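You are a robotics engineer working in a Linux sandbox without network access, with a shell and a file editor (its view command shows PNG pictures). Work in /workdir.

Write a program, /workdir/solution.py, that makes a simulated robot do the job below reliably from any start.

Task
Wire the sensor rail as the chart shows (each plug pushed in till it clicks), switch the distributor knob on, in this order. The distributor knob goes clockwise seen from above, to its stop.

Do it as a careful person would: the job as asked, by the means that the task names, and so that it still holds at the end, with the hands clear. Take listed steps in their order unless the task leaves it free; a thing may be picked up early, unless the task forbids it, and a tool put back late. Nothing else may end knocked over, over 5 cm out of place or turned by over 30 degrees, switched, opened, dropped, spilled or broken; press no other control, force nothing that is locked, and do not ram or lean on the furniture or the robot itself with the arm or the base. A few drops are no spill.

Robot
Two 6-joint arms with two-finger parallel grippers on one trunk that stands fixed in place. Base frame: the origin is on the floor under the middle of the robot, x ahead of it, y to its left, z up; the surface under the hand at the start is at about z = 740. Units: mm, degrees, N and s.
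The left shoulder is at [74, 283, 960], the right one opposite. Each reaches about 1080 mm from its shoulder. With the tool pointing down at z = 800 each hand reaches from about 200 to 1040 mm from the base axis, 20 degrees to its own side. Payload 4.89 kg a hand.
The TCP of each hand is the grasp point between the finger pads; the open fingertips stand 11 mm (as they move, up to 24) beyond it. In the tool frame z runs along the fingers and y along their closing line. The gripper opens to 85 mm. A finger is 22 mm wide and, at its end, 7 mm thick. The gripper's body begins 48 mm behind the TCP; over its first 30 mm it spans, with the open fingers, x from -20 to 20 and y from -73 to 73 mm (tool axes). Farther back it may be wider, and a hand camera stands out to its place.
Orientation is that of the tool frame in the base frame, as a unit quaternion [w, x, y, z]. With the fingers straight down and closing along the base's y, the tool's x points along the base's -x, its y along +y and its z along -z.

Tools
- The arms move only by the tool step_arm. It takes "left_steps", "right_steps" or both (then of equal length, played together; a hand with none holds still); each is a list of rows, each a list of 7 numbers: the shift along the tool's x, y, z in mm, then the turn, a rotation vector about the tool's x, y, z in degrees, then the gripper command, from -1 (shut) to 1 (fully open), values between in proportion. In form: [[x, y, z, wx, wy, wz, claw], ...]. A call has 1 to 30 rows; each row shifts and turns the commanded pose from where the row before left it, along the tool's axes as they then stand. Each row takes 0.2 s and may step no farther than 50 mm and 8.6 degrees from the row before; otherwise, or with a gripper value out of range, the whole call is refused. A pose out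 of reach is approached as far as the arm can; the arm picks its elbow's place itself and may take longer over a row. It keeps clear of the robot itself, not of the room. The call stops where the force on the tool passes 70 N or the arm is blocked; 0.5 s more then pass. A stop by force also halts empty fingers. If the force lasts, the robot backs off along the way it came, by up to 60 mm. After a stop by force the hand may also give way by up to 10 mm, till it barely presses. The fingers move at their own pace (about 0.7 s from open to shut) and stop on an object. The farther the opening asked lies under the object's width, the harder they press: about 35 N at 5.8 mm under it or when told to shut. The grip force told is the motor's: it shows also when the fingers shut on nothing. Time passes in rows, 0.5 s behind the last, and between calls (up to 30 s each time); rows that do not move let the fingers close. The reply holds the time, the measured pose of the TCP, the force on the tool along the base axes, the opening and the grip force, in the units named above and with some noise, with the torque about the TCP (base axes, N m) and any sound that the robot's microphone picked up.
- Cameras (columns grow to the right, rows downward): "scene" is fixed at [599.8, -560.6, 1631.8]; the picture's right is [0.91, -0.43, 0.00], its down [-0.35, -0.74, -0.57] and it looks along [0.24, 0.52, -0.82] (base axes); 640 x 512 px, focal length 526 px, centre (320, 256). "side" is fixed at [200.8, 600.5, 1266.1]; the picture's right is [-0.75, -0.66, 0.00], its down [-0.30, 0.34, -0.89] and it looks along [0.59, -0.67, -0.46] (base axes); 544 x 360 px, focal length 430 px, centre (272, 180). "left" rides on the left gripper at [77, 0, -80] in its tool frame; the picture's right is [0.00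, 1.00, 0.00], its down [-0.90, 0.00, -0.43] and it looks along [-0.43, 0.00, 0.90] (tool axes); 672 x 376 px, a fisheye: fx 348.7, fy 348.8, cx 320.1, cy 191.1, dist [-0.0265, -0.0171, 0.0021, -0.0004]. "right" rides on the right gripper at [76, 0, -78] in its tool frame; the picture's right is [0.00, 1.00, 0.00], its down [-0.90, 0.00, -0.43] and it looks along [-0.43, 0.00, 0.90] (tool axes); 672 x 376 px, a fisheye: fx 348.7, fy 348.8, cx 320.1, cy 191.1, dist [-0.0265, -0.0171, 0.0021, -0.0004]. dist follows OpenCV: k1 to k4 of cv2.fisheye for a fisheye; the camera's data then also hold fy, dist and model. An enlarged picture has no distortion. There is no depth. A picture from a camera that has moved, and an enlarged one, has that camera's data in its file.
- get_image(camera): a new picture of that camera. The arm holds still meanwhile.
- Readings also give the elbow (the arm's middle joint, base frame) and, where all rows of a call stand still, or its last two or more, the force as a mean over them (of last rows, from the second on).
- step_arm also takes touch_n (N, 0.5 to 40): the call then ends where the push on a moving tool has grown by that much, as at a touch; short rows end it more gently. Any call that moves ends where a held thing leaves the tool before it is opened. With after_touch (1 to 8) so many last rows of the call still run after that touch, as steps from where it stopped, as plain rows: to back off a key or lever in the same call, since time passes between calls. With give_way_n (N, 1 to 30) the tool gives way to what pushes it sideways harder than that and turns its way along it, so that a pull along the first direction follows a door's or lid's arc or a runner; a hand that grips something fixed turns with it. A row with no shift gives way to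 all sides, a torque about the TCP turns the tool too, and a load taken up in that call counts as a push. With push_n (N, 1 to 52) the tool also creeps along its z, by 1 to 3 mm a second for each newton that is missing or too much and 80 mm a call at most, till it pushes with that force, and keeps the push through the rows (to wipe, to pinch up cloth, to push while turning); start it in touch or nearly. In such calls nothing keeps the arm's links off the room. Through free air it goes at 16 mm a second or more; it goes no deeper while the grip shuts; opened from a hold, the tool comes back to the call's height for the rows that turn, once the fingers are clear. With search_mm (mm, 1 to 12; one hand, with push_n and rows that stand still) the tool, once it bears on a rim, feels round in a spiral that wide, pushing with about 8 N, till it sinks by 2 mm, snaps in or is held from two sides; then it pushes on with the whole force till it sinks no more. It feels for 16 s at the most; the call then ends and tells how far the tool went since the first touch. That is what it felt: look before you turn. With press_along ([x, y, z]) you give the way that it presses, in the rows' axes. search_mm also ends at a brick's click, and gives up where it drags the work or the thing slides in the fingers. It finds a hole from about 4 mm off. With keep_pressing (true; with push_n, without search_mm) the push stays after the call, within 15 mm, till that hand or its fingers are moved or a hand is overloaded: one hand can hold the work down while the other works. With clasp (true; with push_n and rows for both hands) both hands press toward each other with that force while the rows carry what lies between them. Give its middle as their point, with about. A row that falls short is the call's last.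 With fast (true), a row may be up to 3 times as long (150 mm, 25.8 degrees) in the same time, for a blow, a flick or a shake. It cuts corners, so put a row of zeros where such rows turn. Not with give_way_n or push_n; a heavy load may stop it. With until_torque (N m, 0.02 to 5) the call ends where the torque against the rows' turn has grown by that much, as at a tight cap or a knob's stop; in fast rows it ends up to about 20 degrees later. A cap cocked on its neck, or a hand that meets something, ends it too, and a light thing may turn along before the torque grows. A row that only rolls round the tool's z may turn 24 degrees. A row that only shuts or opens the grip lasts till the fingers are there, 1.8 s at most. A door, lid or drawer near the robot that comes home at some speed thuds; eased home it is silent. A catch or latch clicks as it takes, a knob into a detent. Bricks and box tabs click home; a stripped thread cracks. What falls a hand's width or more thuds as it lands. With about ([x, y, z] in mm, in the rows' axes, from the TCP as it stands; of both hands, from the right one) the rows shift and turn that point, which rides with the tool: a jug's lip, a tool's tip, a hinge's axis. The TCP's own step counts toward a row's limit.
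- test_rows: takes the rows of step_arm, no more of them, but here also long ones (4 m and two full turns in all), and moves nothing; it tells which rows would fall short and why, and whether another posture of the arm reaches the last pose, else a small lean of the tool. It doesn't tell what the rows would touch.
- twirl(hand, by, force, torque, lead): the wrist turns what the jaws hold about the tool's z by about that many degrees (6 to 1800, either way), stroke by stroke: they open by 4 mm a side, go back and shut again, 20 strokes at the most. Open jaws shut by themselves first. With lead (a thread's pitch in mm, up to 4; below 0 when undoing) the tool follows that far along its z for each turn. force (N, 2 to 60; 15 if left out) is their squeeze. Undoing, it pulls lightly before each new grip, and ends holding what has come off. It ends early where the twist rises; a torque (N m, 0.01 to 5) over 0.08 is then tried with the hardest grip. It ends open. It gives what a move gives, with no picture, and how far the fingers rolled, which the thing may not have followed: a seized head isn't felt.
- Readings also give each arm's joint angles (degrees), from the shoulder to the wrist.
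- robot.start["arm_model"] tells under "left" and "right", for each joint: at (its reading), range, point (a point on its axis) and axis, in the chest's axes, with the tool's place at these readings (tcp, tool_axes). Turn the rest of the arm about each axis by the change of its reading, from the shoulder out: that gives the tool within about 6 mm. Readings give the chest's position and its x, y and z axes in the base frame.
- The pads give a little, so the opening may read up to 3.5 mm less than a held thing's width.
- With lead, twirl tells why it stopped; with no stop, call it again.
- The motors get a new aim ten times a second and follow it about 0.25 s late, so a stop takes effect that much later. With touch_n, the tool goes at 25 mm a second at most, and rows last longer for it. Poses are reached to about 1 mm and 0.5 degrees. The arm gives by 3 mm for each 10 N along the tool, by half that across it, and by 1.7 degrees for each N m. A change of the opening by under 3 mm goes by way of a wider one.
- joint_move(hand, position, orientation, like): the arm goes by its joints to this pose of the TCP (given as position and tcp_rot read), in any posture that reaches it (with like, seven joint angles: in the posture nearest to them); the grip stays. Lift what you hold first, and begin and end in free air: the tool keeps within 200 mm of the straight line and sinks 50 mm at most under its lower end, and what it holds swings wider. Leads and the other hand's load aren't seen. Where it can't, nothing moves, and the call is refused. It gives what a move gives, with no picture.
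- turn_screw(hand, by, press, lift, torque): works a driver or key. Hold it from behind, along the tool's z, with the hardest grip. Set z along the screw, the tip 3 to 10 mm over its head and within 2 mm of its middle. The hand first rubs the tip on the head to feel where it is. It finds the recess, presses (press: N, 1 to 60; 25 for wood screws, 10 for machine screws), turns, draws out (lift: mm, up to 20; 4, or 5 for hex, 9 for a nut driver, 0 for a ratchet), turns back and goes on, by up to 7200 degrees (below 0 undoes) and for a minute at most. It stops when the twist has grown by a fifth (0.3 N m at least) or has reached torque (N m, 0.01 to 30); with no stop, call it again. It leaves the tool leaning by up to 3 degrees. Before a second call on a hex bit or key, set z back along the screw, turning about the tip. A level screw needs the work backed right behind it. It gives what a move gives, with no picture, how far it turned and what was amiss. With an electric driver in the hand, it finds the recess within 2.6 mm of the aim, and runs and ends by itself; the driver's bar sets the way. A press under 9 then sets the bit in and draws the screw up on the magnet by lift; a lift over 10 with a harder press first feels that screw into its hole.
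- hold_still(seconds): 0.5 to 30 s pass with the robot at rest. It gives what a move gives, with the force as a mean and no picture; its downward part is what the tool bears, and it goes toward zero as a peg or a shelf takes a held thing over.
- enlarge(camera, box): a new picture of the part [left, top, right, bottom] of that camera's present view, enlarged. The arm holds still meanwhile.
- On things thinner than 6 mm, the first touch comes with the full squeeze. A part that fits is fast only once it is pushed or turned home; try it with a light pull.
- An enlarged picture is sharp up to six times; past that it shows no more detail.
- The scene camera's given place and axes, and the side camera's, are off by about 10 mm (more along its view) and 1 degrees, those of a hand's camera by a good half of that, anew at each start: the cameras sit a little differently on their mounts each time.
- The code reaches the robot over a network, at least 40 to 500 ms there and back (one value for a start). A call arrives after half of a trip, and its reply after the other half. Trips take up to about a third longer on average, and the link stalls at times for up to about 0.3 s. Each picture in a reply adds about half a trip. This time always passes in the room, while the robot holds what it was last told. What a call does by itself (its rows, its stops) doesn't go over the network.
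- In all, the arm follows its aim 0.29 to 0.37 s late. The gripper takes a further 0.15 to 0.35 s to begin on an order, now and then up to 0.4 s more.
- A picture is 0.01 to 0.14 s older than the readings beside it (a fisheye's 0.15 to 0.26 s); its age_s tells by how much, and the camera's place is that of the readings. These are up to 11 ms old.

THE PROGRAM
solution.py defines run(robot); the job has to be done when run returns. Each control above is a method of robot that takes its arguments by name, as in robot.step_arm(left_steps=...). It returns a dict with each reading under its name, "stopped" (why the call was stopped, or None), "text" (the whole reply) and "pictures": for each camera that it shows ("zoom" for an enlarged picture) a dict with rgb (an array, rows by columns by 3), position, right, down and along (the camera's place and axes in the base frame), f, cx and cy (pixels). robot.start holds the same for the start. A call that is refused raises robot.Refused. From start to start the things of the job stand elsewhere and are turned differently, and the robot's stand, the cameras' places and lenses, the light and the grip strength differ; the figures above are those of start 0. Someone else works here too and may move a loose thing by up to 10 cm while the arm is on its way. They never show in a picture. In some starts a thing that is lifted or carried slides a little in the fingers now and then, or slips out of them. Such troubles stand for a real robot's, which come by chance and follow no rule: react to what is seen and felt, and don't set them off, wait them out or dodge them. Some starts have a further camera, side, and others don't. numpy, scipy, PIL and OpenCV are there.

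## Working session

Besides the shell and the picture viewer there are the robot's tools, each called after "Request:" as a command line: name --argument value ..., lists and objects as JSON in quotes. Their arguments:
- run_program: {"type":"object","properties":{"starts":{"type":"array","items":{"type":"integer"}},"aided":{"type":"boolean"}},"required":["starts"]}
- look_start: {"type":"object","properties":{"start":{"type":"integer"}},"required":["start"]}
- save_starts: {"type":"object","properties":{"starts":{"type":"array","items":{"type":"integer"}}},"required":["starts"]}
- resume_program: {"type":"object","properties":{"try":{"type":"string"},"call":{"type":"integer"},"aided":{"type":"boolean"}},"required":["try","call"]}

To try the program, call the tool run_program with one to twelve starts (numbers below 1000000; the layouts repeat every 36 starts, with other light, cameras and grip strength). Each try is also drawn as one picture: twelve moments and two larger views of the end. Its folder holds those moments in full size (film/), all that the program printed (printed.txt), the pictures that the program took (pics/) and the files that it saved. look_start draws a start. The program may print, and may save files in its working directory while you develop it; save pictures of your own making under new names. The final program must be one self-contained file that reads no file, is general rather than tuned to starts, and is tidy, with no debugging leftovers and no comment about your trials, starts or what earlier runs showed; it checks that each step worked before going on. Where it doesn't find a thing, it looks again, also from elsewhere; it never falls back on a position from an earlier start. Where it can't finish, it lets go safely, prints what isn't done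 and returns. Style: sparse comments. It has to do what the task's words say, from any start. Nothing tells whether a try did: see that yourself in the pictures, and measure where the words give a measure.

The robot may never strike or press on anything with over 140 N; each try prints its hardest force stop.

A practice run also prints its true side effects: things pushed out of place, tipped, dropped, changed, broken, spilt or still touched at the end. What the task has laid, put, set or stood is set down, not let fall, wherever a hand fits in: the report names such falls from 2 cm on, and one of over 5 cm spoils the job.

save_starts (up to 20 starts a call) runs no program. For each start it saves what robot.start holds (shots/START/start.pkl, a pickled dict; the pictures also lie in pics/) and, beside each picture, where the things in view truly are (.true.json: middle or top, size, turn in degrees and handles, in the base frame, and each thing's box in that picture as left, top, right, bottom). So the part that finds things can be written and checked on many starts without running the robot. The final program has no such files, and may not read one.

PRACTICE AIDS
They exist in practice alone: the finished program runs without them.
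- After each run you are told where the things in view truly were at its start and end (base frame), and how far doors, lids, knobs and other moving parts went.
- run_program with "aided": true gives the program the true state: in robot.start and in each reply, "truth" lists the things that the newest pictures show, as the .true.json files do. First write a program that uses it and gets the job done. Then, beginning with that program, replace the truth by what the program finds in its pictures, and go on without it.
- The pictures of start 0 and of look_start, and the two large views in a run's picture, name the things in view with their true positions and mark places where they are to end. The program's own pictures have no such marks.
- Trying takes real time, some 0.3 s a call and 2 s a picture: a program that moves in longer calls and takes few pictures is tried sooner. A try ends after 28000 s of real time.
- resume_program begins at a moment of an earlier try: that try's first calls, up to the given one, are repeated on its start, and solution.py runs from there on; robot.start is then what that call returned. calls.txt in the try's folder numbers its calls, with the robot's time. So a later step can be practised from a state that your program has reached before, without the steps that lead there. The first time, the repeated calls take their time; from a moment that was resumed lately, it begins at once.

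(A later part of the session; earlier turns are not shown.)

View /workdir/v/a.png

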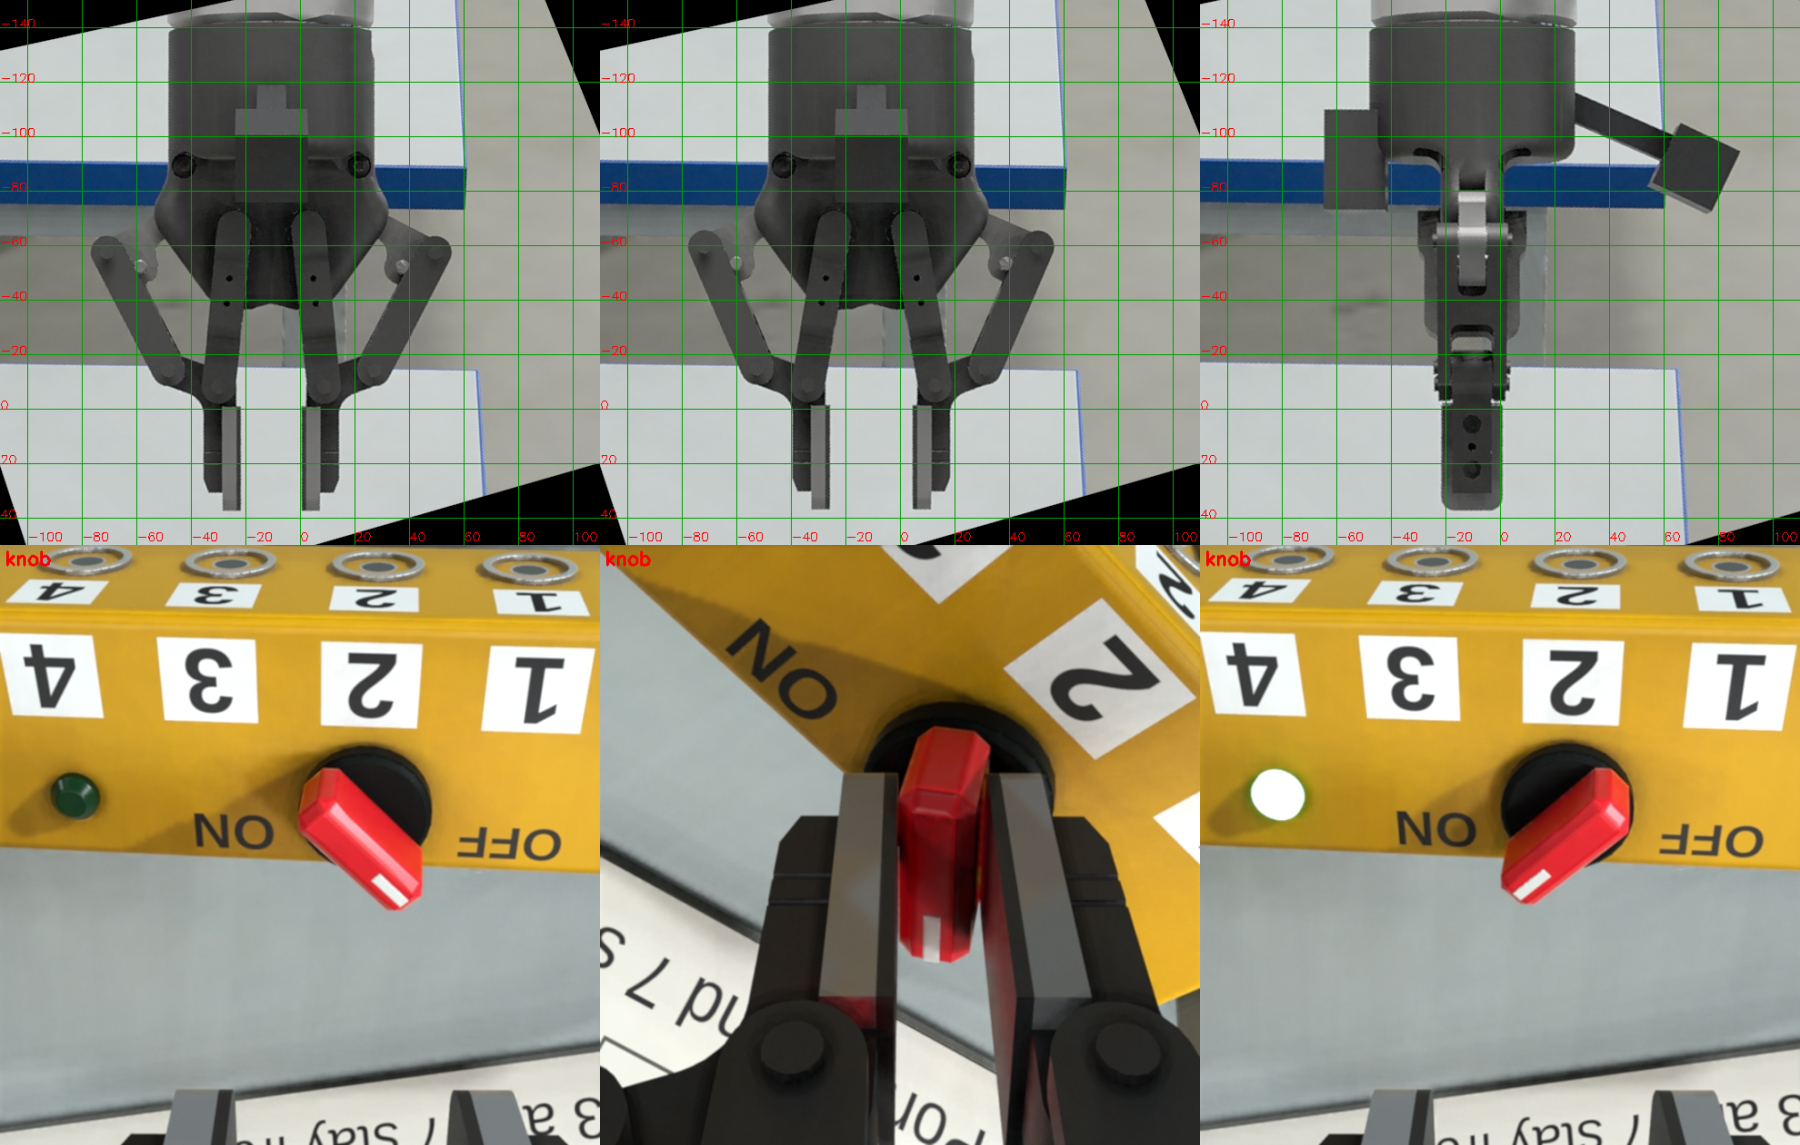

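```bash
mkdir -p /workdir/src; cd /workdir; cat > src/a_base.py <<'E'
"""Wire the sensor rail as its chart shows, then switch the distributor on.

Lengths are in mm and angles in degrees. Once the rail is found, all places are in the rail frame: its origin
is on the table under the middle of the distributor's socket face, x points into the sockets, y left, z up.
"""
import itertools
from dataclasses import dataclass, field

import cv2
import numpy as np
from scipy.ndimage import map_coordinates
from scipy.optimize import least_squares, minimize
from scipy.spatial import cKDTree
from scipy.spatial.transform import Rotation

CHART = [("CLAMP", "PORT 2", "yellow"), ("STOP", "PORT 1", "yellow"), ("LIFT", "PORT 5", "black"),
         ("EJECT", "PORT 4", "black"), ("PART", "PORT 8", "yellow"), ("TOOL", "PORT 6", "yellow")]

TABLE_Z = 740.0
PORTS = {f"PORT {n}": 135.0 - 30 * n for n in range(1, 9)}
SOCKETS = {"CLAMP": 290.0, "STOP": 230.0, "LIFT": 170.0, **PORTS, "EJECT": -170.0, "PART": -230.0, "TOOL": -290.0}
SOCKET_Z = 45.0
RAIL_TOP = 77.0
RAIL_END = 330.0
PLATE_FRONT = -10.0
KNOB = np.array([35.0, 75.0, 83.0])
LAMP = np.array([36.0, 15.0, 79.0])

# Places along a plug's axis, from its middle.
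TAIL, BODY_REAR, BODY_FRONT, COLLAR_FRONT, TIP = -27.0, -18.0, 7.0, 17.0, 27.0
PLUG_R = 7.0
CABLE_R = 2.3
CABLE_LENGTH = 360.0

FINGERTIP = 23.6
X, Y, Z = np.eye(3)


class Trouble(Exception):
    """A step that did not work."""


def unit(v):
    v = np.asarray(v, float)
    return v / (np.linalg.norm(v, axis=-1, keepdims=True) + 1e-12)


def heading(yaw):
    a = np.radians(yaw)
    return np.stack([np.cos(a), np.sin(a), np.zeros_like(a)], -1)


def yaw_of(v):
    v = np.asarray(v)
    return np.degrees(np.arctan2(v[..., 1], v[..., 0]))


def wrap(angle):
    return (angle + 180) % 360 - 180


def turn(axes, *angles):
    return Rotation.from_euler(axes, angles if len(angles) > 1 else angles[0], degrees=True).as_matrix()


def tool_axes(yaw=0.0, pitch=0.0, roll=0.0):
    """Fingers down, leaning ahead by pitch, with the hand's camera behind them."""
    return turn("ZYX", yaw, -pitch, roll) @ np.diag([-1.0, 1.0, -1.0])


def lattice(origin, down, right, rows, cols):
    return origin + np.asarray(rows)[:, None, None] * down + np.asarray(cols)[None, :, None] * right


def socket_point(name):
    return np.array([0.0, SOCKETS[name], SOCKET_Z])


class View:
    """A picture with its camera. mount corrects the camera's given pose; frame is the frame of all points."""

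    def __init__(self, picture, mount=np.zeros(6), frame=(np.eye(3), np.zeros(3))):
        self.picture = picture
        self.rgb = picture["rgb"]
        axes = Rotation.from_matrix(np.array([picture[k] for k in ("right", "down", "along")]).T).as_matrix()
        self.eye = frame[0].T @ (np.asarray(picture["position"]) + axes @ mount[:3] - frame[1])
        self.axes = frame[0].T @ axes @ Rotation.from_rotvec(mount[3:], degrees=True).as_matrix()
        self.focal = np.array([picture["f"], picture.get("fy", picture["f"])])
        self.centre = np.array([picture["cx"], picture["cy"]])
        self.dist = picture["dist"] if picture.get("model") == "fisheye" else None

    def project(self, points):
        q = (np.asarray(points, float) - self.eye) @ self.axes
        if self.dist is None:
            return q[..., :2] / np.maximum(q[..., 2:], 1e-3) * self.focal + self.centre
        r = np.hypot(q[..., 0], q[..., 1]) + 1e-9
        t = np.arctan2(r, q[..., 2])
        bent = t * (1 + sum(k * t ** (2 * i + 2) for i, k in enumerate(self.dist)))
        return q[..., :2] * (bent / r)[..., None] * self.focal + self.centre

    def warp(self, points):
        """The colours at a lattice of points, and which of the points are in the picture."""
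        uv = self.project(points).astype(np.float32)
        rows, cols = self.rgb.shape[:2]
        seen = (uv > 1).all(-1) & (uv[..., 0] < cols - 2) & (uv[..., 1] < rows - 2)
        image = cv2.remap(self.rgb, uv[..., 0], uv[..., 1], cv2.INTER_LINEAR, borderMode=cv2.BORDER_REPLICATE)
        return image.astype(np.float32), seen

    def at_height(self, points, z):
        """Where the lines of sight through the points reach the height z."""
        sight = np.asarray(points, float) - self.eye
        return self.eye + sight * ((z - self.eye[2]) / sight[..., 2])[..., None]


class Hand:
    def __init__(self, robot, side):
        self.robot, self.side = robot, side
        self.sign = 1 if side == "left" else -1
        self.frame = (np.eye(3), np.zeros(3))
        self.mount = np.zeros(6)
        self.claw = 1.0
        self.heard = ""
        self.parked = False
        self._read(robot.start)
        self.aim = self.measured
        self.lens = robot.start["pictures"][side]
        camera = View(self.lens, frame=self.measured)
        self.camera_at, self.camera_axes = camera.eye, camera.axes

        model = robot.start["arm_model"][side]
        points, axes = np.array(model["point"]), np.array(model["axis"])
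        self.shoulder = points[0] + robot.start["chest position"]
        self.arm_length = sum(np.linalg.norm(np.cross(points[i + 1] - points[i], axes[1])) for i in (2, 3))
        self.arm_offset = abs((points[6] - points[0]) @ axes[1])
        self.wrist_link = abs((points[6] - points[4]) @ axes[5])
        self.tool_length = abs((np.array(model["tcp"]) - points[5]) @ axes[6])

    def _read(self, reply):
        w, x, y, z = reply[f"{self.side}_tcp_rot"]
        self.measured = (Rotation.from_quat([x, y, z, w]).as_matrix(), np.array(reply[f"{self.side}_position"]))
        self.reply = reply
        self.opening = reply[f"{self.side}_opening"]
        self.heard += " ".join(line for line in reply["text"].splitlines() if line.startswith("heard"))

    @property
    def position(self):
        return self.frame[0].T @ (self.measured[1] - self.frame[1])

    @property
    def axes(self):
        return self.frame[0].T @ self.measured[0]

    @property
    def target(self):
        return self.frame[0].T @ (self.aim[1] - self.frame[1])

    @property
    def force(self):
        return self.frame[0].T @ self.reply[f"{self.side}_ft_force"]

    def point(self, in_tool):
        return self.position + self.axes @ in_tool

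    def spare_reach(self, position, axes):
        """How far the arm is from being stretched out at this pose."""
        along = self.frame[0] @ axes[:, 2]
        wrist = self.frame[0] @ position + self.frame[1] - self.tool_length * along - self.shoulder
        out = np.hypot(*wrist[:2])
        if out < 2 * self.arm_offset:
            return -100.0
        ahead = heading(yaw_of(wrist) + self.sign * np.degrees(np.arcsin(self.arm_offset / out)))
        link = unit(np.cross(along, np.cross(Z, ahead)))
        inner = wrist - self.wrist_link * link * np.sign(link @ ahead)
        return self.arm_length - np.hypot(inner @ ahead, inner[2])

    def move(self, position, axes=None, **how):
        return self.follow([(position, axes)], **how)

    def shift(self, by, **how):
        return self.move(self.target + by, **how)

    def follow(self, poses, opening=None, step=35.0, settle=0, **limits):
        """Go through the poses in straight lines. Returns why the robot stopped, or None."""
        if opening is not None:
            self.claw = float(np.clip(opening / 42.5 - 1, -1, 1))
        self.parked = False
        rot, pos = self.aim
        rows = []
        for position, axes in poses:
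            goal = self.frame[0] @ position + self.frame[1]
            spin = np.zeros(3) if axes is None else Rotation.from_matrix(rot.T @ self.frame[0] @ axes).as_rotvec()
            n = max(1, int(np.ceil(max(np.linalg.norm(goal - pos) / step, np.degrees(np.linalg.norm(spin)) / 8))))
            stride = (goal - pos) / n
            for _ in range(n):
                row = [*(rot.T @ stride), *np.degrees(spin / n), self.claw]
                rot, pos = rot @ Rotation.from_rotvec(spin / n).as_matrix(), pos + stride
                rows.append(([float(v) for v in row], (rot, pos)))
        rows += [([0.0] * 6 + [self.claw], (rot, pos))] * settle
        for first in range(0, len(rows), 30):
            batch = rows[first:first + 30]
            self._read(self.robot.step_arm(**{f"{self.side}_steps": [row for row, _ in batch]}, **limits))
            self.aim = batch[-1][1]
            if self.reply["stopped"]:
                self.aim = self.measured
                return self.reply["stopped"]
        if np.linalg.norm(self.force) < 3:
            # The robot's own aim is not reported, so ours is drawn toward where the unloaded tool really is.
            error = self.measured[1] - pos
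            share = 1.0 if np.linalg.norm(error) > 6 else 0.3
            twist = Rotation.from_matrix(rot.T @ self.measured[0]).as_rotvec()
            self.aim = (rot @ Rotation.from_rotvec(share * twist).as_matrix(), pos + share * error)
        return None

    def go(self, poses, **how):
        """A move through free air that has to arrive."""
        stopped = self.follow(poses, **how)
        if stopped or np.linalg.norm(self.position - poses[-1][0]) > 10:
            raise Trouble(f"the {self.side} hand did not arrive: {stopped or 'it fell short'}")

    def grip(self, opening):
        self.shift(np.zeros(3), opening=opening)

    def trim(self, error_of, tolerance, tries=4):
        """Nudge the tool till error_of() is small: the joints stick, so one move may miss by a millimetre or two."""
        for _ in range(tries):
            if np.linalg.norm(error_of()) < tolerance:
                break
            self.shift(0.8 * error_of())

    def camera_pose(self, eye, axes):
        """The tool's pose that puts the camera at eye."""
        return eye - axes @ (self.camera_at + self.camera_axes @ self.mount[:3]), axes

    def facing(self, point, distance, axes):
        return self.camera_pose(point - distance * axes @ self.camera_axes[:, 2], axes)

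    def look(self, at=None):
        """A picture from the hand's camera, enlarged around the points at, if given."""
        if at is None:
            return View(self.robot.get_image(camera=self.side)["pictures"][self.side], self.mount, self.frame)
        rot, pos = self.measured
        lens = dict(self.lens, position=pos + rot @ self.camera_at)
        lens["right"], lens["down"], lens["along"] = (rot @ self.camera_axes).T
        uv = View(lens, self.mount, self.frame).project(np.reshape(at, (-1, 3)))
        size = np.array(self.lens["rgb"].shape[1::-1])
        low = np.clip(uv.min(0) - 3, 0, size - 40)
        high = np.clip(uv.max(0) + 3, low + 40, size)
        reply = self.robot.enlarge(camera=self.side, box=[int(v) for v in (*low, *high)])
        return View(reply["pictures"]["zoom"], self.mount, self.frame)

    def rise(self, height):
        """Straight up to this height over the table."""
        lack = TABLE_Z + height - self.measured[1][2]
        return [(self.target + lack * Z, None)] if lack > 5 else []

    def park(self):
        if not self.parked:
            place = self.frame[0].T @ (np.array([380.0, 680.0 * self.sign, 1130.0]) - self.frame[1])
            self.follow(self.rise(200) + [(place, self.frame[0].T @ tool_axes())], step=48)
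            self.parked = True


def disc(radius, inner=-1.0):
    r = np.hypot(*np.mgrid[-int(radius):int(radius) + 1, -int(radius):int(radius) + 1])
    return ((r <= radius) & (r > inner)).astype(np.float32)


def mean_over(image, kernel):
    return cv2.filter2D(image, -1, kernel / kernel.sum())


def peaks(score, radius, floor):
    """Local maxima as (row, column), the best first."""
    top = (score >= cv2.dilate(score, disc(radius).astype(np.uint8))) & (score > floor)
    found = []
    for p in sorted(np.argwhere(top), key=lambda p: -score[tuple(p)]):
        if all(np.hypot(*(p - q)) > radius for q in found):
            found.append(p)
    return found


def spot_distributor(view):
    """A rough rail frame from the big amber block in a picture, or None."""
    ground = lattice(Z * (TABLE_Z + RAIL_TOP), X, Y, np.arange(300, 1150, 2.0), np.arange(-700, 700, 2.0))
    image, seen = view.warp(ground)
    hue, saturation, value = cv2.split(cv2.cvtColor(image.astype(np.uint8), cv2.COLOR_RGB2HSV))
    amber = (seen & (hue > 15) & (hue < 34) & (saturation > 130) & (value > 45)).astype(np.float32)
    solid = (mean_over(amber, disc(9)) > 0.45).astype(np.uint8)
    count, labels, stats, _ = cv2.connectedComponentsWithStats(solid)
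    for label in 1 + np.argsort(-stats[1:count, cv2.CC_STAT_AREA]):
        points = ground[labels == label][:, :2]
        spread, directions = np.linalg.eigh(np.cov(points.T)) if len(points) > 1200 else (np.zeros(2), None)
        if 200 < np.sqrt(12 * spread[1]) < 330 and np.sqrt(12 * spread[0]) < 130:
            inward = directions[:, 0] * np.sign(directions[0, 0])
            back = np.percentile((points - points.mean(0)) @ inward, 97)
            return turn("z", yaw_of(inward)), np.array([*(points.mean(0) + (back - 48) * inward), TABLE_Z])
    return None


def find_ports(view):
    """The pixels of the eight port holes, from port 1 on, or None."""
    pitch = 0.25
    face = lattice(SOCKET_Z * Z, -Z, -Y, np.arange(-55, 55, pitch), np.arange(-190, 190, pitch))
    image, seen = view.warp(face)
    red, chroma = image[..., 0], image[..., 0] - image[..., 2]
    rim = disc(5.5 / pitch, 4 / pitch)
    bright = mean_over(red, rim) + 5
    amber = np.minimum(mean_over(chroma, rim) / bright, 0.6)
    score = (1 - mean_over(red, disc(2.6 / pitch)) / bright) * np.maximum(amber, 0)
    score *= cv2.erode(seen.astype(np.uint8), disc(24).astype(np.uint8), borderValue=0)
    spots = np.array(peaks(score, 10 / pitch, 0.12)[:12])
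    if len(spots) < 8:
        return None
    holes = []
    offsets = np.mgrid[-18:19, -18:19]
    for row, col in spots:
        patch = red[row - 18:row + 19, col - 18:col + 19]
        dark, light = np.percentile(patch, [10, 75])
        weight = np.clip((0.3 * dark + 0.7 * light - patch) / (0.5 * (light - dark) + 1e-6), 0, 1) * disc(18)
        holes.append(face[row, col] - pitch * (offsets * weight).sum((1, 2)) @ [Z, Y] / weight.sum())
    basis = np.vander(np.arange(8.0), 4)
    for chosen in itertools.combinations(holes, 8):
        row = np.array(sorted(chosen, key=lambda p: -p[1]))
        even = basis @ np.linalg.lstsq(basis, row, rcond=None)[0]
        if np.abs(row - even).max() < 0.6 and 150 < row[0, 1] - row[7, 1] < 300:
            return view.project(row)
    return None


def fit_mount(hand, sightings):
    """Fit the camera's mounting error and the rail frame to the port holes seen from several poses."""
    ports = np.array([socket_point(name) for name in PORTS])

    def frame_of(v):
        return turn("z", v[9]), v[6:9].copy()

    def residuals(v):
        errors = [v[:3] / 10, v[3:6], [(v[8] - TABLE_Z) / 5]]
        for picture, pixels in sightings:
            view = View(picture, v[:6], frame_of(v))
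            mm_per_pixel = np.linalg.norm(ports - view.eye, axis=1)[:, None] / view.focal
            errors.append(((view.project(ports) - pixels) * mm_per_pixel).ravel() / 0.3)
        return np.concatenate(errors)

    fit = least_squares(residuals, [*hand.mount, *hand.frame[1], yaw_of(hand.frame[0][:, 0])], loss="soft_l1")
    hand.mount, hand.frame = fit.x[:6], frame_of(fit.x)
    return 0.3 * np.sqrt(np.mean(fit.fun[7:].reshape(len(sightings), -1) ** 2, axis=1))


def calibrate(hand):
    middle = SOCKET_Z * Z
    toward = 0.6 * yaw_of(hand.frame[0].T @ (hand.frame[1] - hand.shoulder))
    poses = [(330, 0, 18, 0), (250, 28, 20, 0), (230, 0, 36, 0), (250, -28, 20, 0), (240, 0, 2, 0),
             (250, 0, 22, 18), (250, 0, 22, -18), (380, 0, 10, 0), (300, 15, 30, 0), (300, -15, 30, 0)]
    sightings = []
    for count, (nearest, yaw, pitch, roll) in enumerate(poses, 1):
        axes = tool_axes(toward + yaw, pitch, roll)
        options = (hand.facing(middle, distance, axes) for distance in range(nearest, 480, 15))
        pose = next((p for p in options if hand.spare_reach(*p) > 15), None)
        if pose is None or hand.follow([pose], opening=85, settle=3):
            continue
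        span = 150 if sightings else 175
        view = hand.look(lattice(middle, Z, Y, [-30, 30], [-span, span]))
        pixels = find_ports(view)
        if pixels is not None:
            sightings.append((view.picture, pixels))
            errors = fit_mount(hand, sightings)
            if errors.max() > 0.6 and len(sightings) > 3:
                del sightings[errors.argmax()]
                errors = fit_mount(hand, sightings)
            if count >= 7 and len(sightings) >= 5 and errors.max() < 0.6:
                return
    raise Trouble(f"the {hand.side} camera could not make out the distributor's ports")


def find_rail(hand):
    for y, pitch in ((-100, 20), (-300, 15), (100, 15), (-100, 35), (-100, 0)):
        hand.follow([(np.array([470.0, y, 1150.0]), tool_axes(0, pitch))], opening=0, settle=1)
        frame = spot_distributor(hand.look())
        if frame is not None:
            return frame
    raise Trouble("the distributor was not found")
E
cat > src/dev.py <<'E'


import pickle, time as _time
LOG = []
def _jpg(p):
    q = dict(p); q['rgb'] = cv2.imencode('.jpg', p['rgb'][:, :, ::-1], [cv2.IMWRITE_JPEG_QUALITY, 96, cv2.IMWRITE_JPEG_SAMPLING_FACTOR, cv2.IMWRITE_JPEG_SAMPLING_FACTOR_444])[1]; return q
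_look = Hand.look
def _dev_look(self, at=None):
    import sys
    v = _look(self, at)
    f = sys._getframe(1)
    while f.f_code.co_name.startswith('<'): f = f.f_back
    rec = dict(tag=f.f_code.co_name, side=self.side, pic=_jpg(v.picture), mount=self.mount.copy(), frame=self.frame, pos=self.position, axes=self.axes,
               opening=self.opening, clock=self.reply['clock'], truth=_TRUTH.get('t'))
    with open('log.pkl', 'ab') as fh: pickle.dump(rec, fh)
    return v
Hand.look = _dev_look
_TRUTH = {}
class _Spy:
    def __init__(s, r): s._r = r; s.start = r.start; s.Refused = r.Refused; s.n = 0
    def __getattr__(s, k):
        f = getattr(s._r, k)
        def g(**kw):
            r = f(**kw); s.n += 1
            if 'truth' in r and r['pictures']: _TRUTH['t'] = r['truth']
            if k == 'step_arm':
                import sys
                side = 'left' if 'left_steps' in kw else 'right'
                fr = sys._getframe(1); names = []
                while fr and len(names) < 3:
                    if fr.f_code.co_name not in ('follow', 'move', 'shift', 'go', 'g'): names.append(fr.f_code.co_name)
                    fr = fr.f_back
                extra = [l[:110] for l in r['text'].split('\n') if not l.startswith(('left', 'right', 'chest', 'clock'))]
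                with open('trace.txt', 'a') as fh: print(s.n, r['clock'], side[0], '<'.join(names[:2]), r[side + '_position'], 'F', r[side + '_ft_force'], 'o', r[side + '_opening'], r[side + '_gripper_force'], *extra, file=fh)
            return r
        return g
_run = run
def run(robot):
    _run(_Spy(robot))
E
cat > src/x_collect.py <<'E'


def run(robot):
    L, R = Hand(robot, 'left'), Hand(robot, 'right')
    L.park()
    L.frame = R.frame = find_rail(R)
    print('rough', R.frame[1].round(1), yaw_of(R.frame[0][:, 0]).round(1))
    calibrate(R); print('R', R.frame[1].round(2), yaw_of(R.frame[0][:, 0]).round(2), R.mount.round(2))
    pose = R.camera_pose(np.array([-350., 0, 550]), tool_axes(0, 0))
    print('spare', R.spare_reach(*pose), R.arm_length, R.arm_offset, R.wrist_link, R.tool_length)
    R.follow([pose], opening=18, settle=2)
    print('err', (R.position - pose[0]).round(1))
    for y0, y1 in ((-620, -200), (-210, 210), (200, 620)):
        R.look(lattice(np.zeros(3), X, Y, [-400, 40], np.linspace(y0, y1, 3)))
    pose = R.camera_pose(np.array([-230., 0, 420]), tool_axes(0, 28))
    R.follow([pose], opening=85, settle=2)
    R.look(); R.look(lattice(np.array([170., 0, 0]), Z, Y, [0, 330], [-300, 300]))
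E
cat src/a_base.py src/x_collect.py src/dev.py > solution.py; python3 -c "import solution"
```

```text
(no output)
```

Request:
run_program --starts '[0,1,18,26]'

```text
start 0: the program ran to its end; ended at 41 s after 24 calls; force stops 0; side effects: none; picture: runs/008_start0/film.png
truly, at the start (base frame, mm): yellow lead middle [594.0, 86.0, 743.0]; yellow plug middle [701.0, 141.0, 747.0], turned -74.0 degrees; yellow plug middle [718.0, 84.0, 747.0], turned 92.0 degrees; yellow lead middle [645.0, -193.0, 744.0]; yellow plug middle [720.0, -102.0, 747.0], turned 125.0 degrees; yellow plug middle [765.0, -150.0, 747.0], turned 120.0 degrees; black lead middle [594.0, -36.0, 745.0]; black plug middle [704.0, 6.0, 747.0], turned -64.0 degrees; black plug middle [704.0, -57.0, 748.0], turned 107.0 degrees; black lead middle [649.0, -347.0, 743.0]; black plug middle [763.0, -306.0, 747.0], turned 74.0 degrees; black plug middle [769.0, -368.0, 747.0], turned -67.0 degrees; yellow lead middle [691.0, 352.0, 743.0]; yellow plug middle [804.0, 307.0, 747.0], turned 32.0 degrees; yellow plug middle [767.0, 257.0, 747.0], turned -109.0 degrees; yellow lead middle [554.0, -163.0, 743.0]
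truly, at the end (base frame, mm): yellow lead middle [594.0, 86.0, 743.0]; yellow plug middle [701.0, 141.0, 747.0], turned -74.0 degrees; yellow plug middle [718.0, 84.0, 747.0], turned 92.0 degrees; yellow lead middle [645.0, -193.0, 744.0]; yellow plug middle [720.0, -102.0, 747.0], turned 125.0 degrees; yellow plug middle [765.0, -150.0, 747.0], turned 120.0 degrees; black lead middle [594.0, -36.0, 745.0]; black plug middle [704.0, 6.0, 747.0], turned -64.0 degrees; black plug middle [704.0, -57.0, 748.0], turned 107.0 degrees; black lead middle [649.0, -347.0, 743.0]; black plug middle [763.0, -306.0, 747.0], turned 74.0 degrees; black plug middle [769.0, -368.0, 747.0], turned -67.0 degrees; yellow lead middle [691.0, 352.0, 743.0]; yellow plug middle [804.0, 307.0, 747.0], turned 32.0 degrees; yellow plug middle [767.0, 257.0, 747.0], turned -109.0 degrees; yellow lead middle [554.0, -163.0, 743.0]
rough [845.5 -60.8 740. ] -0.2
R [839.73 -50.4  740.74] 0.1 [ -0.48  -4.77 -15.98   0.17   0.57  -0.45]
spare 107.35672295651239 816.9779618788086 133.95312 100.03739999999996 242.1
err [ 0.2 -0.7 -1.1]

start 1: the program ran to its end; ended at 45 s after 24 calls; force stops 0; side effects: none; picture: runs/008_start1/film.png
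truly, at the start (base frame, mm): yellow lead middle [663.0, 12.0, 743.0]; yellow plug middle [781.0, 41.0, 747.0], turned 68.0 degrees; yellow plug middle [780.0, -21.0, 747.0], turned -73.0 degrees; yellow lead middle [644.0, -172.0, 743.0]; yellow plug middle [762.0, -138.0, 747.0], turned -82.0 degrees; yellow plug middle [763.0, -200.0, 747.0], turned -75.0 degrees; black lead middle [650.0, -136.0, 744.0]; black plug middle [768.0, -106.0, 747.0], turned -90.0 degrees; black plug middle [768.0, -168.0, 747.0], turned -90.0 degrees; black lead middle [788.0, -631.0, 743.0]; black plug middle [872.0, -543.0, 747.0], turned 100.0 degrees; black plug middle [904.0, -596.0, 747.0], turned -40.0 degrees; yellow lead middle [761.0, 129.0, 743.0]; yellow plug middle [857.0, 201.0, 747.0], turned 112.0 degrees; yellow plug middle [884.0, 145.0, 747.0], turned -63.0 degrees; yellow lead middle [704.0, -516.0, 743.0]
truly, at the end (base frame, mm): yellow lead middle [663.0, 12.0, 743.0]; yellow plug middle [781.0, 41.0, 747.0], turned 68.0 degrees; yellow plug middle [780.0, -21.0, 747.0], turned -73.0 degrees; yellow lead middle [644.0, -172.0, 743.0]; yellow plug middle [762.0, -138.0, 747.0], turned -82.0 degrees; yellow plug middle [763.0, -200.0, 747.0], turned -75.0 degrees; black lead middle [650.0, -136.0, 744.0]; black plug middle [768.0, -106.0, 747.0], turned -90.0 degrees; black plug middle [768.0, -168.0, 747.0], turned -90.0 degrees; black lead middle [788.0, -631.0, 743.0]; black plug middle [872.0, -543.0, 747.0], turned 100.0 degrees; black plug middle [904.0, -596.0, 747.0], turned -40.0 degrees; yellow lead middle [761.0, 129.0, 743.0]; yellow plug middle [857.0, 201.0, 747.0], turned 112.0 degrees; yellow plug middle [884.0, 145.0, 747.0], turned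 -63.0 degrees; yellow lead middle [704.0, -516.0, 743.0]
rough [ 826.3 -206.2  740. ] 3.5
R [ 839.27 -200.06  740.58] -0.01 [ 5.01 -0.36 -1.34 -0.5   0.26  0.09]
spare 161.33887066451462 817.001646565078 133.94691 100.06345000000007 241.99722
err [ 0.2 -1.2 -0.4]

start 18: the program ran to its end; ended at 35 s after 24 calls; force stops 0; side effects: none; picture: runs/008_start18/film.png
truly, at the start (base frame, mm): yellow lead middle [295.0, 235.0, 743.0]; yellow plug middle [406.0, 187.0, 747.0], turned 127.0 degrees; yellow plug middle [368.0, 138.0, 747.0], turned 45.0 degrees; yellow lead middle [304.0, -75.0, 747.0]; yellow plug middle [407.0, -8.0, 747.0], turned 110.0 degrees; yellow plug middle [426.0, -68.0, 747.0], turned -145.0 degrees; black lead middle [384.0, -34.0, 743.0]; black plug middle [483.0, 22.0, 747.0], turned -82.0 degrees; black plug middle [515.0, -37.0, 747.0], turned -77.0 degrees; black lead middle [329.0, -312.0, 743.0]; black plug middle [443.0, -267.0, 747.0], turned 76.0 degrees; black plug middle [450.0, -328.0, 747.0], turned -65.0 degrees; yellow lead middle [383.0, 256.0, 744.0]; yellow plug middle [488.0, 318.0, 747.0], turned 107.0 degrees; yellow plug middle [505.0, 259.0, 747.0], turned 106.0 degrees; yellow lead middle [304.0, -106.0, 743.0]
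truly, at the end (base frame, mm): yellow lead middle [295.0, 235.0, 743.0]; yellow plug middle [406.0, 187.0, 747.0], turned 127.0 degrees; yellow plug middle [368.0, 138.0, 747.0], turned 45.0 degrees; yellow lead middle [304.0, -75.0, 747.0]; yellow plug middle [407.0, -8.0, 747.0], turned 110.0 degrees; yellow plug middle [426.0, -68.0, 747.0], turned -145.0 degrees; black lead middle [384.0, -34.0, 743.0]; black plug middle [483.0, 22.0, 747.0], turned -82.0 degrees; black plug middle [515.0, -37.0, 747.0], turned -77.0 degrees; black lead middle [329.0, -312.0, 743.0]; black plug middle [443.0, -267.0, 747.0], turned 76.0 degrees; black plug middle [450.0, -328.0, 747.0], turned -65.0 degrees; yellow lead middle [383.0, 256.0, 744.0]; yellow plug middle [488.0, 318.0, 747.0], turned 107.0 degrees; yellow plug middle [505.0, 259.0, 747.0], turned 106.0 degrees; yellow lead middle [304.0, -106.0, 743.0]
rough [535.8  -8.6 740. ] 0.1
R [ 5.3979e+02 -6.8000e-01  7.4073e+02] 0.03 [ 1.06  6.   10.04  0.31  0.6  -0.39]
spare 212.22657918900813 817.0882402618597 134.13566999999998 100.02720000000004 242.07940000000002
err [-0.6 -0.3 -1.1]

start 26: the program ran to its end; ended at 37 s after 24 calls; force stops 0; side effects: none; picture: runs/008_start26/film.png
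truly, at the start (base frame, mm): yellow lead middle [744.0, -7.0, 744.0]; yellow plug middle [840.0, 69.0, 747.0], turned 114.0 degrees; yellow plug middle [864.0, 11.0, 747.0], turned 117.0 degrees; yellow lead middle [645.0, -201.0, 743.0]; yellow plug middle [759.0, -157.0, 747.0], turned 85.0 degrees; yellow plug middle [766.0, -218.0, 747.0], turned -70.0 degrees; black lead middle [726.0, -45.0, 744.0]; black plug middle [846.0, -49.0, 747.0], turned 157.0 degrees; black plug middle [831.0, -111.0, 747.0], turned 70.0 degrees; black lead middle [796.0, -549.0, 743.0]; black plug middle [870.0, -452.0, 747.0], turned 107.0 degrees; black plug middle [908.0, -501.0, 747.0], turned -34.0 degrees; yellow lead middle [636.0, 103.0, 743.0]; yellow plug middle [726.0, 186.0, 747.0], turned 54.0 degrees; yellow plug middle [755.0, 131.0, 747.0], turned -57.0 degrees; yellow lead middle [729.0, -361.0, 743.0]
truly, at the end (base frame, mm): yellow lead middle [744.0, -7.0, 744.0]; yellow plug middle [840.0, 69.0, 747.0], turned 114.0 degrees; yellow plug middle [864.0, 11.0, 747.0], turned 117.0 degrees; yellow lead middle [645.0, -201.0, 743.0]; yellow plug middle [759.0, -157.0, 747.0], turned 85.0 degrees; yellow plug middle [766.0, -218.0, 747.0], turned -70.0 degrees; black lead middle [726.0, -45.0, 744.0]; black plug middle [846.0, -49.0, 747.0], turned 157.0 degrees; black plug middle [831.0, -111.0, 747.0], turned 70.0 degrees; black lead middle [796.0, -549.0, 743.0]; black plug middle [870.0, -452.0, 747.0], turned 107.0 degrees; black plug middle [908.0, -501.0, 747.0], turned -34.0 degrees; yellow lead middle [636.0, 103.0, 743.0]; yellow plug middle [726.0, 186.0, 747.0], turned 54.0 degrees; yellow plug middle [755.0, 131.0, 747.0], turned -57.0 degrees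; yellow lead middle [729.0, -361.0, 743.0]
rough [ 868.2 -139.3  740. ] -9.2
R [ 890.13 -150.87  740.83] -0.01 [ 3.34  0.54  3.68  0.14  0.58 -0.02]
spare 112.80171230391329 817.0421138604968 133.97208 100.01567999999997 242.09001000000004
err [ 0.9  1.3 -2.6]
```

```bash
cd /workdir; ls runs
```

```text
003_start0
004_start0
005_start0
006_start0
007_start0
008_start0
008_start1
008_start18
008_start26
```

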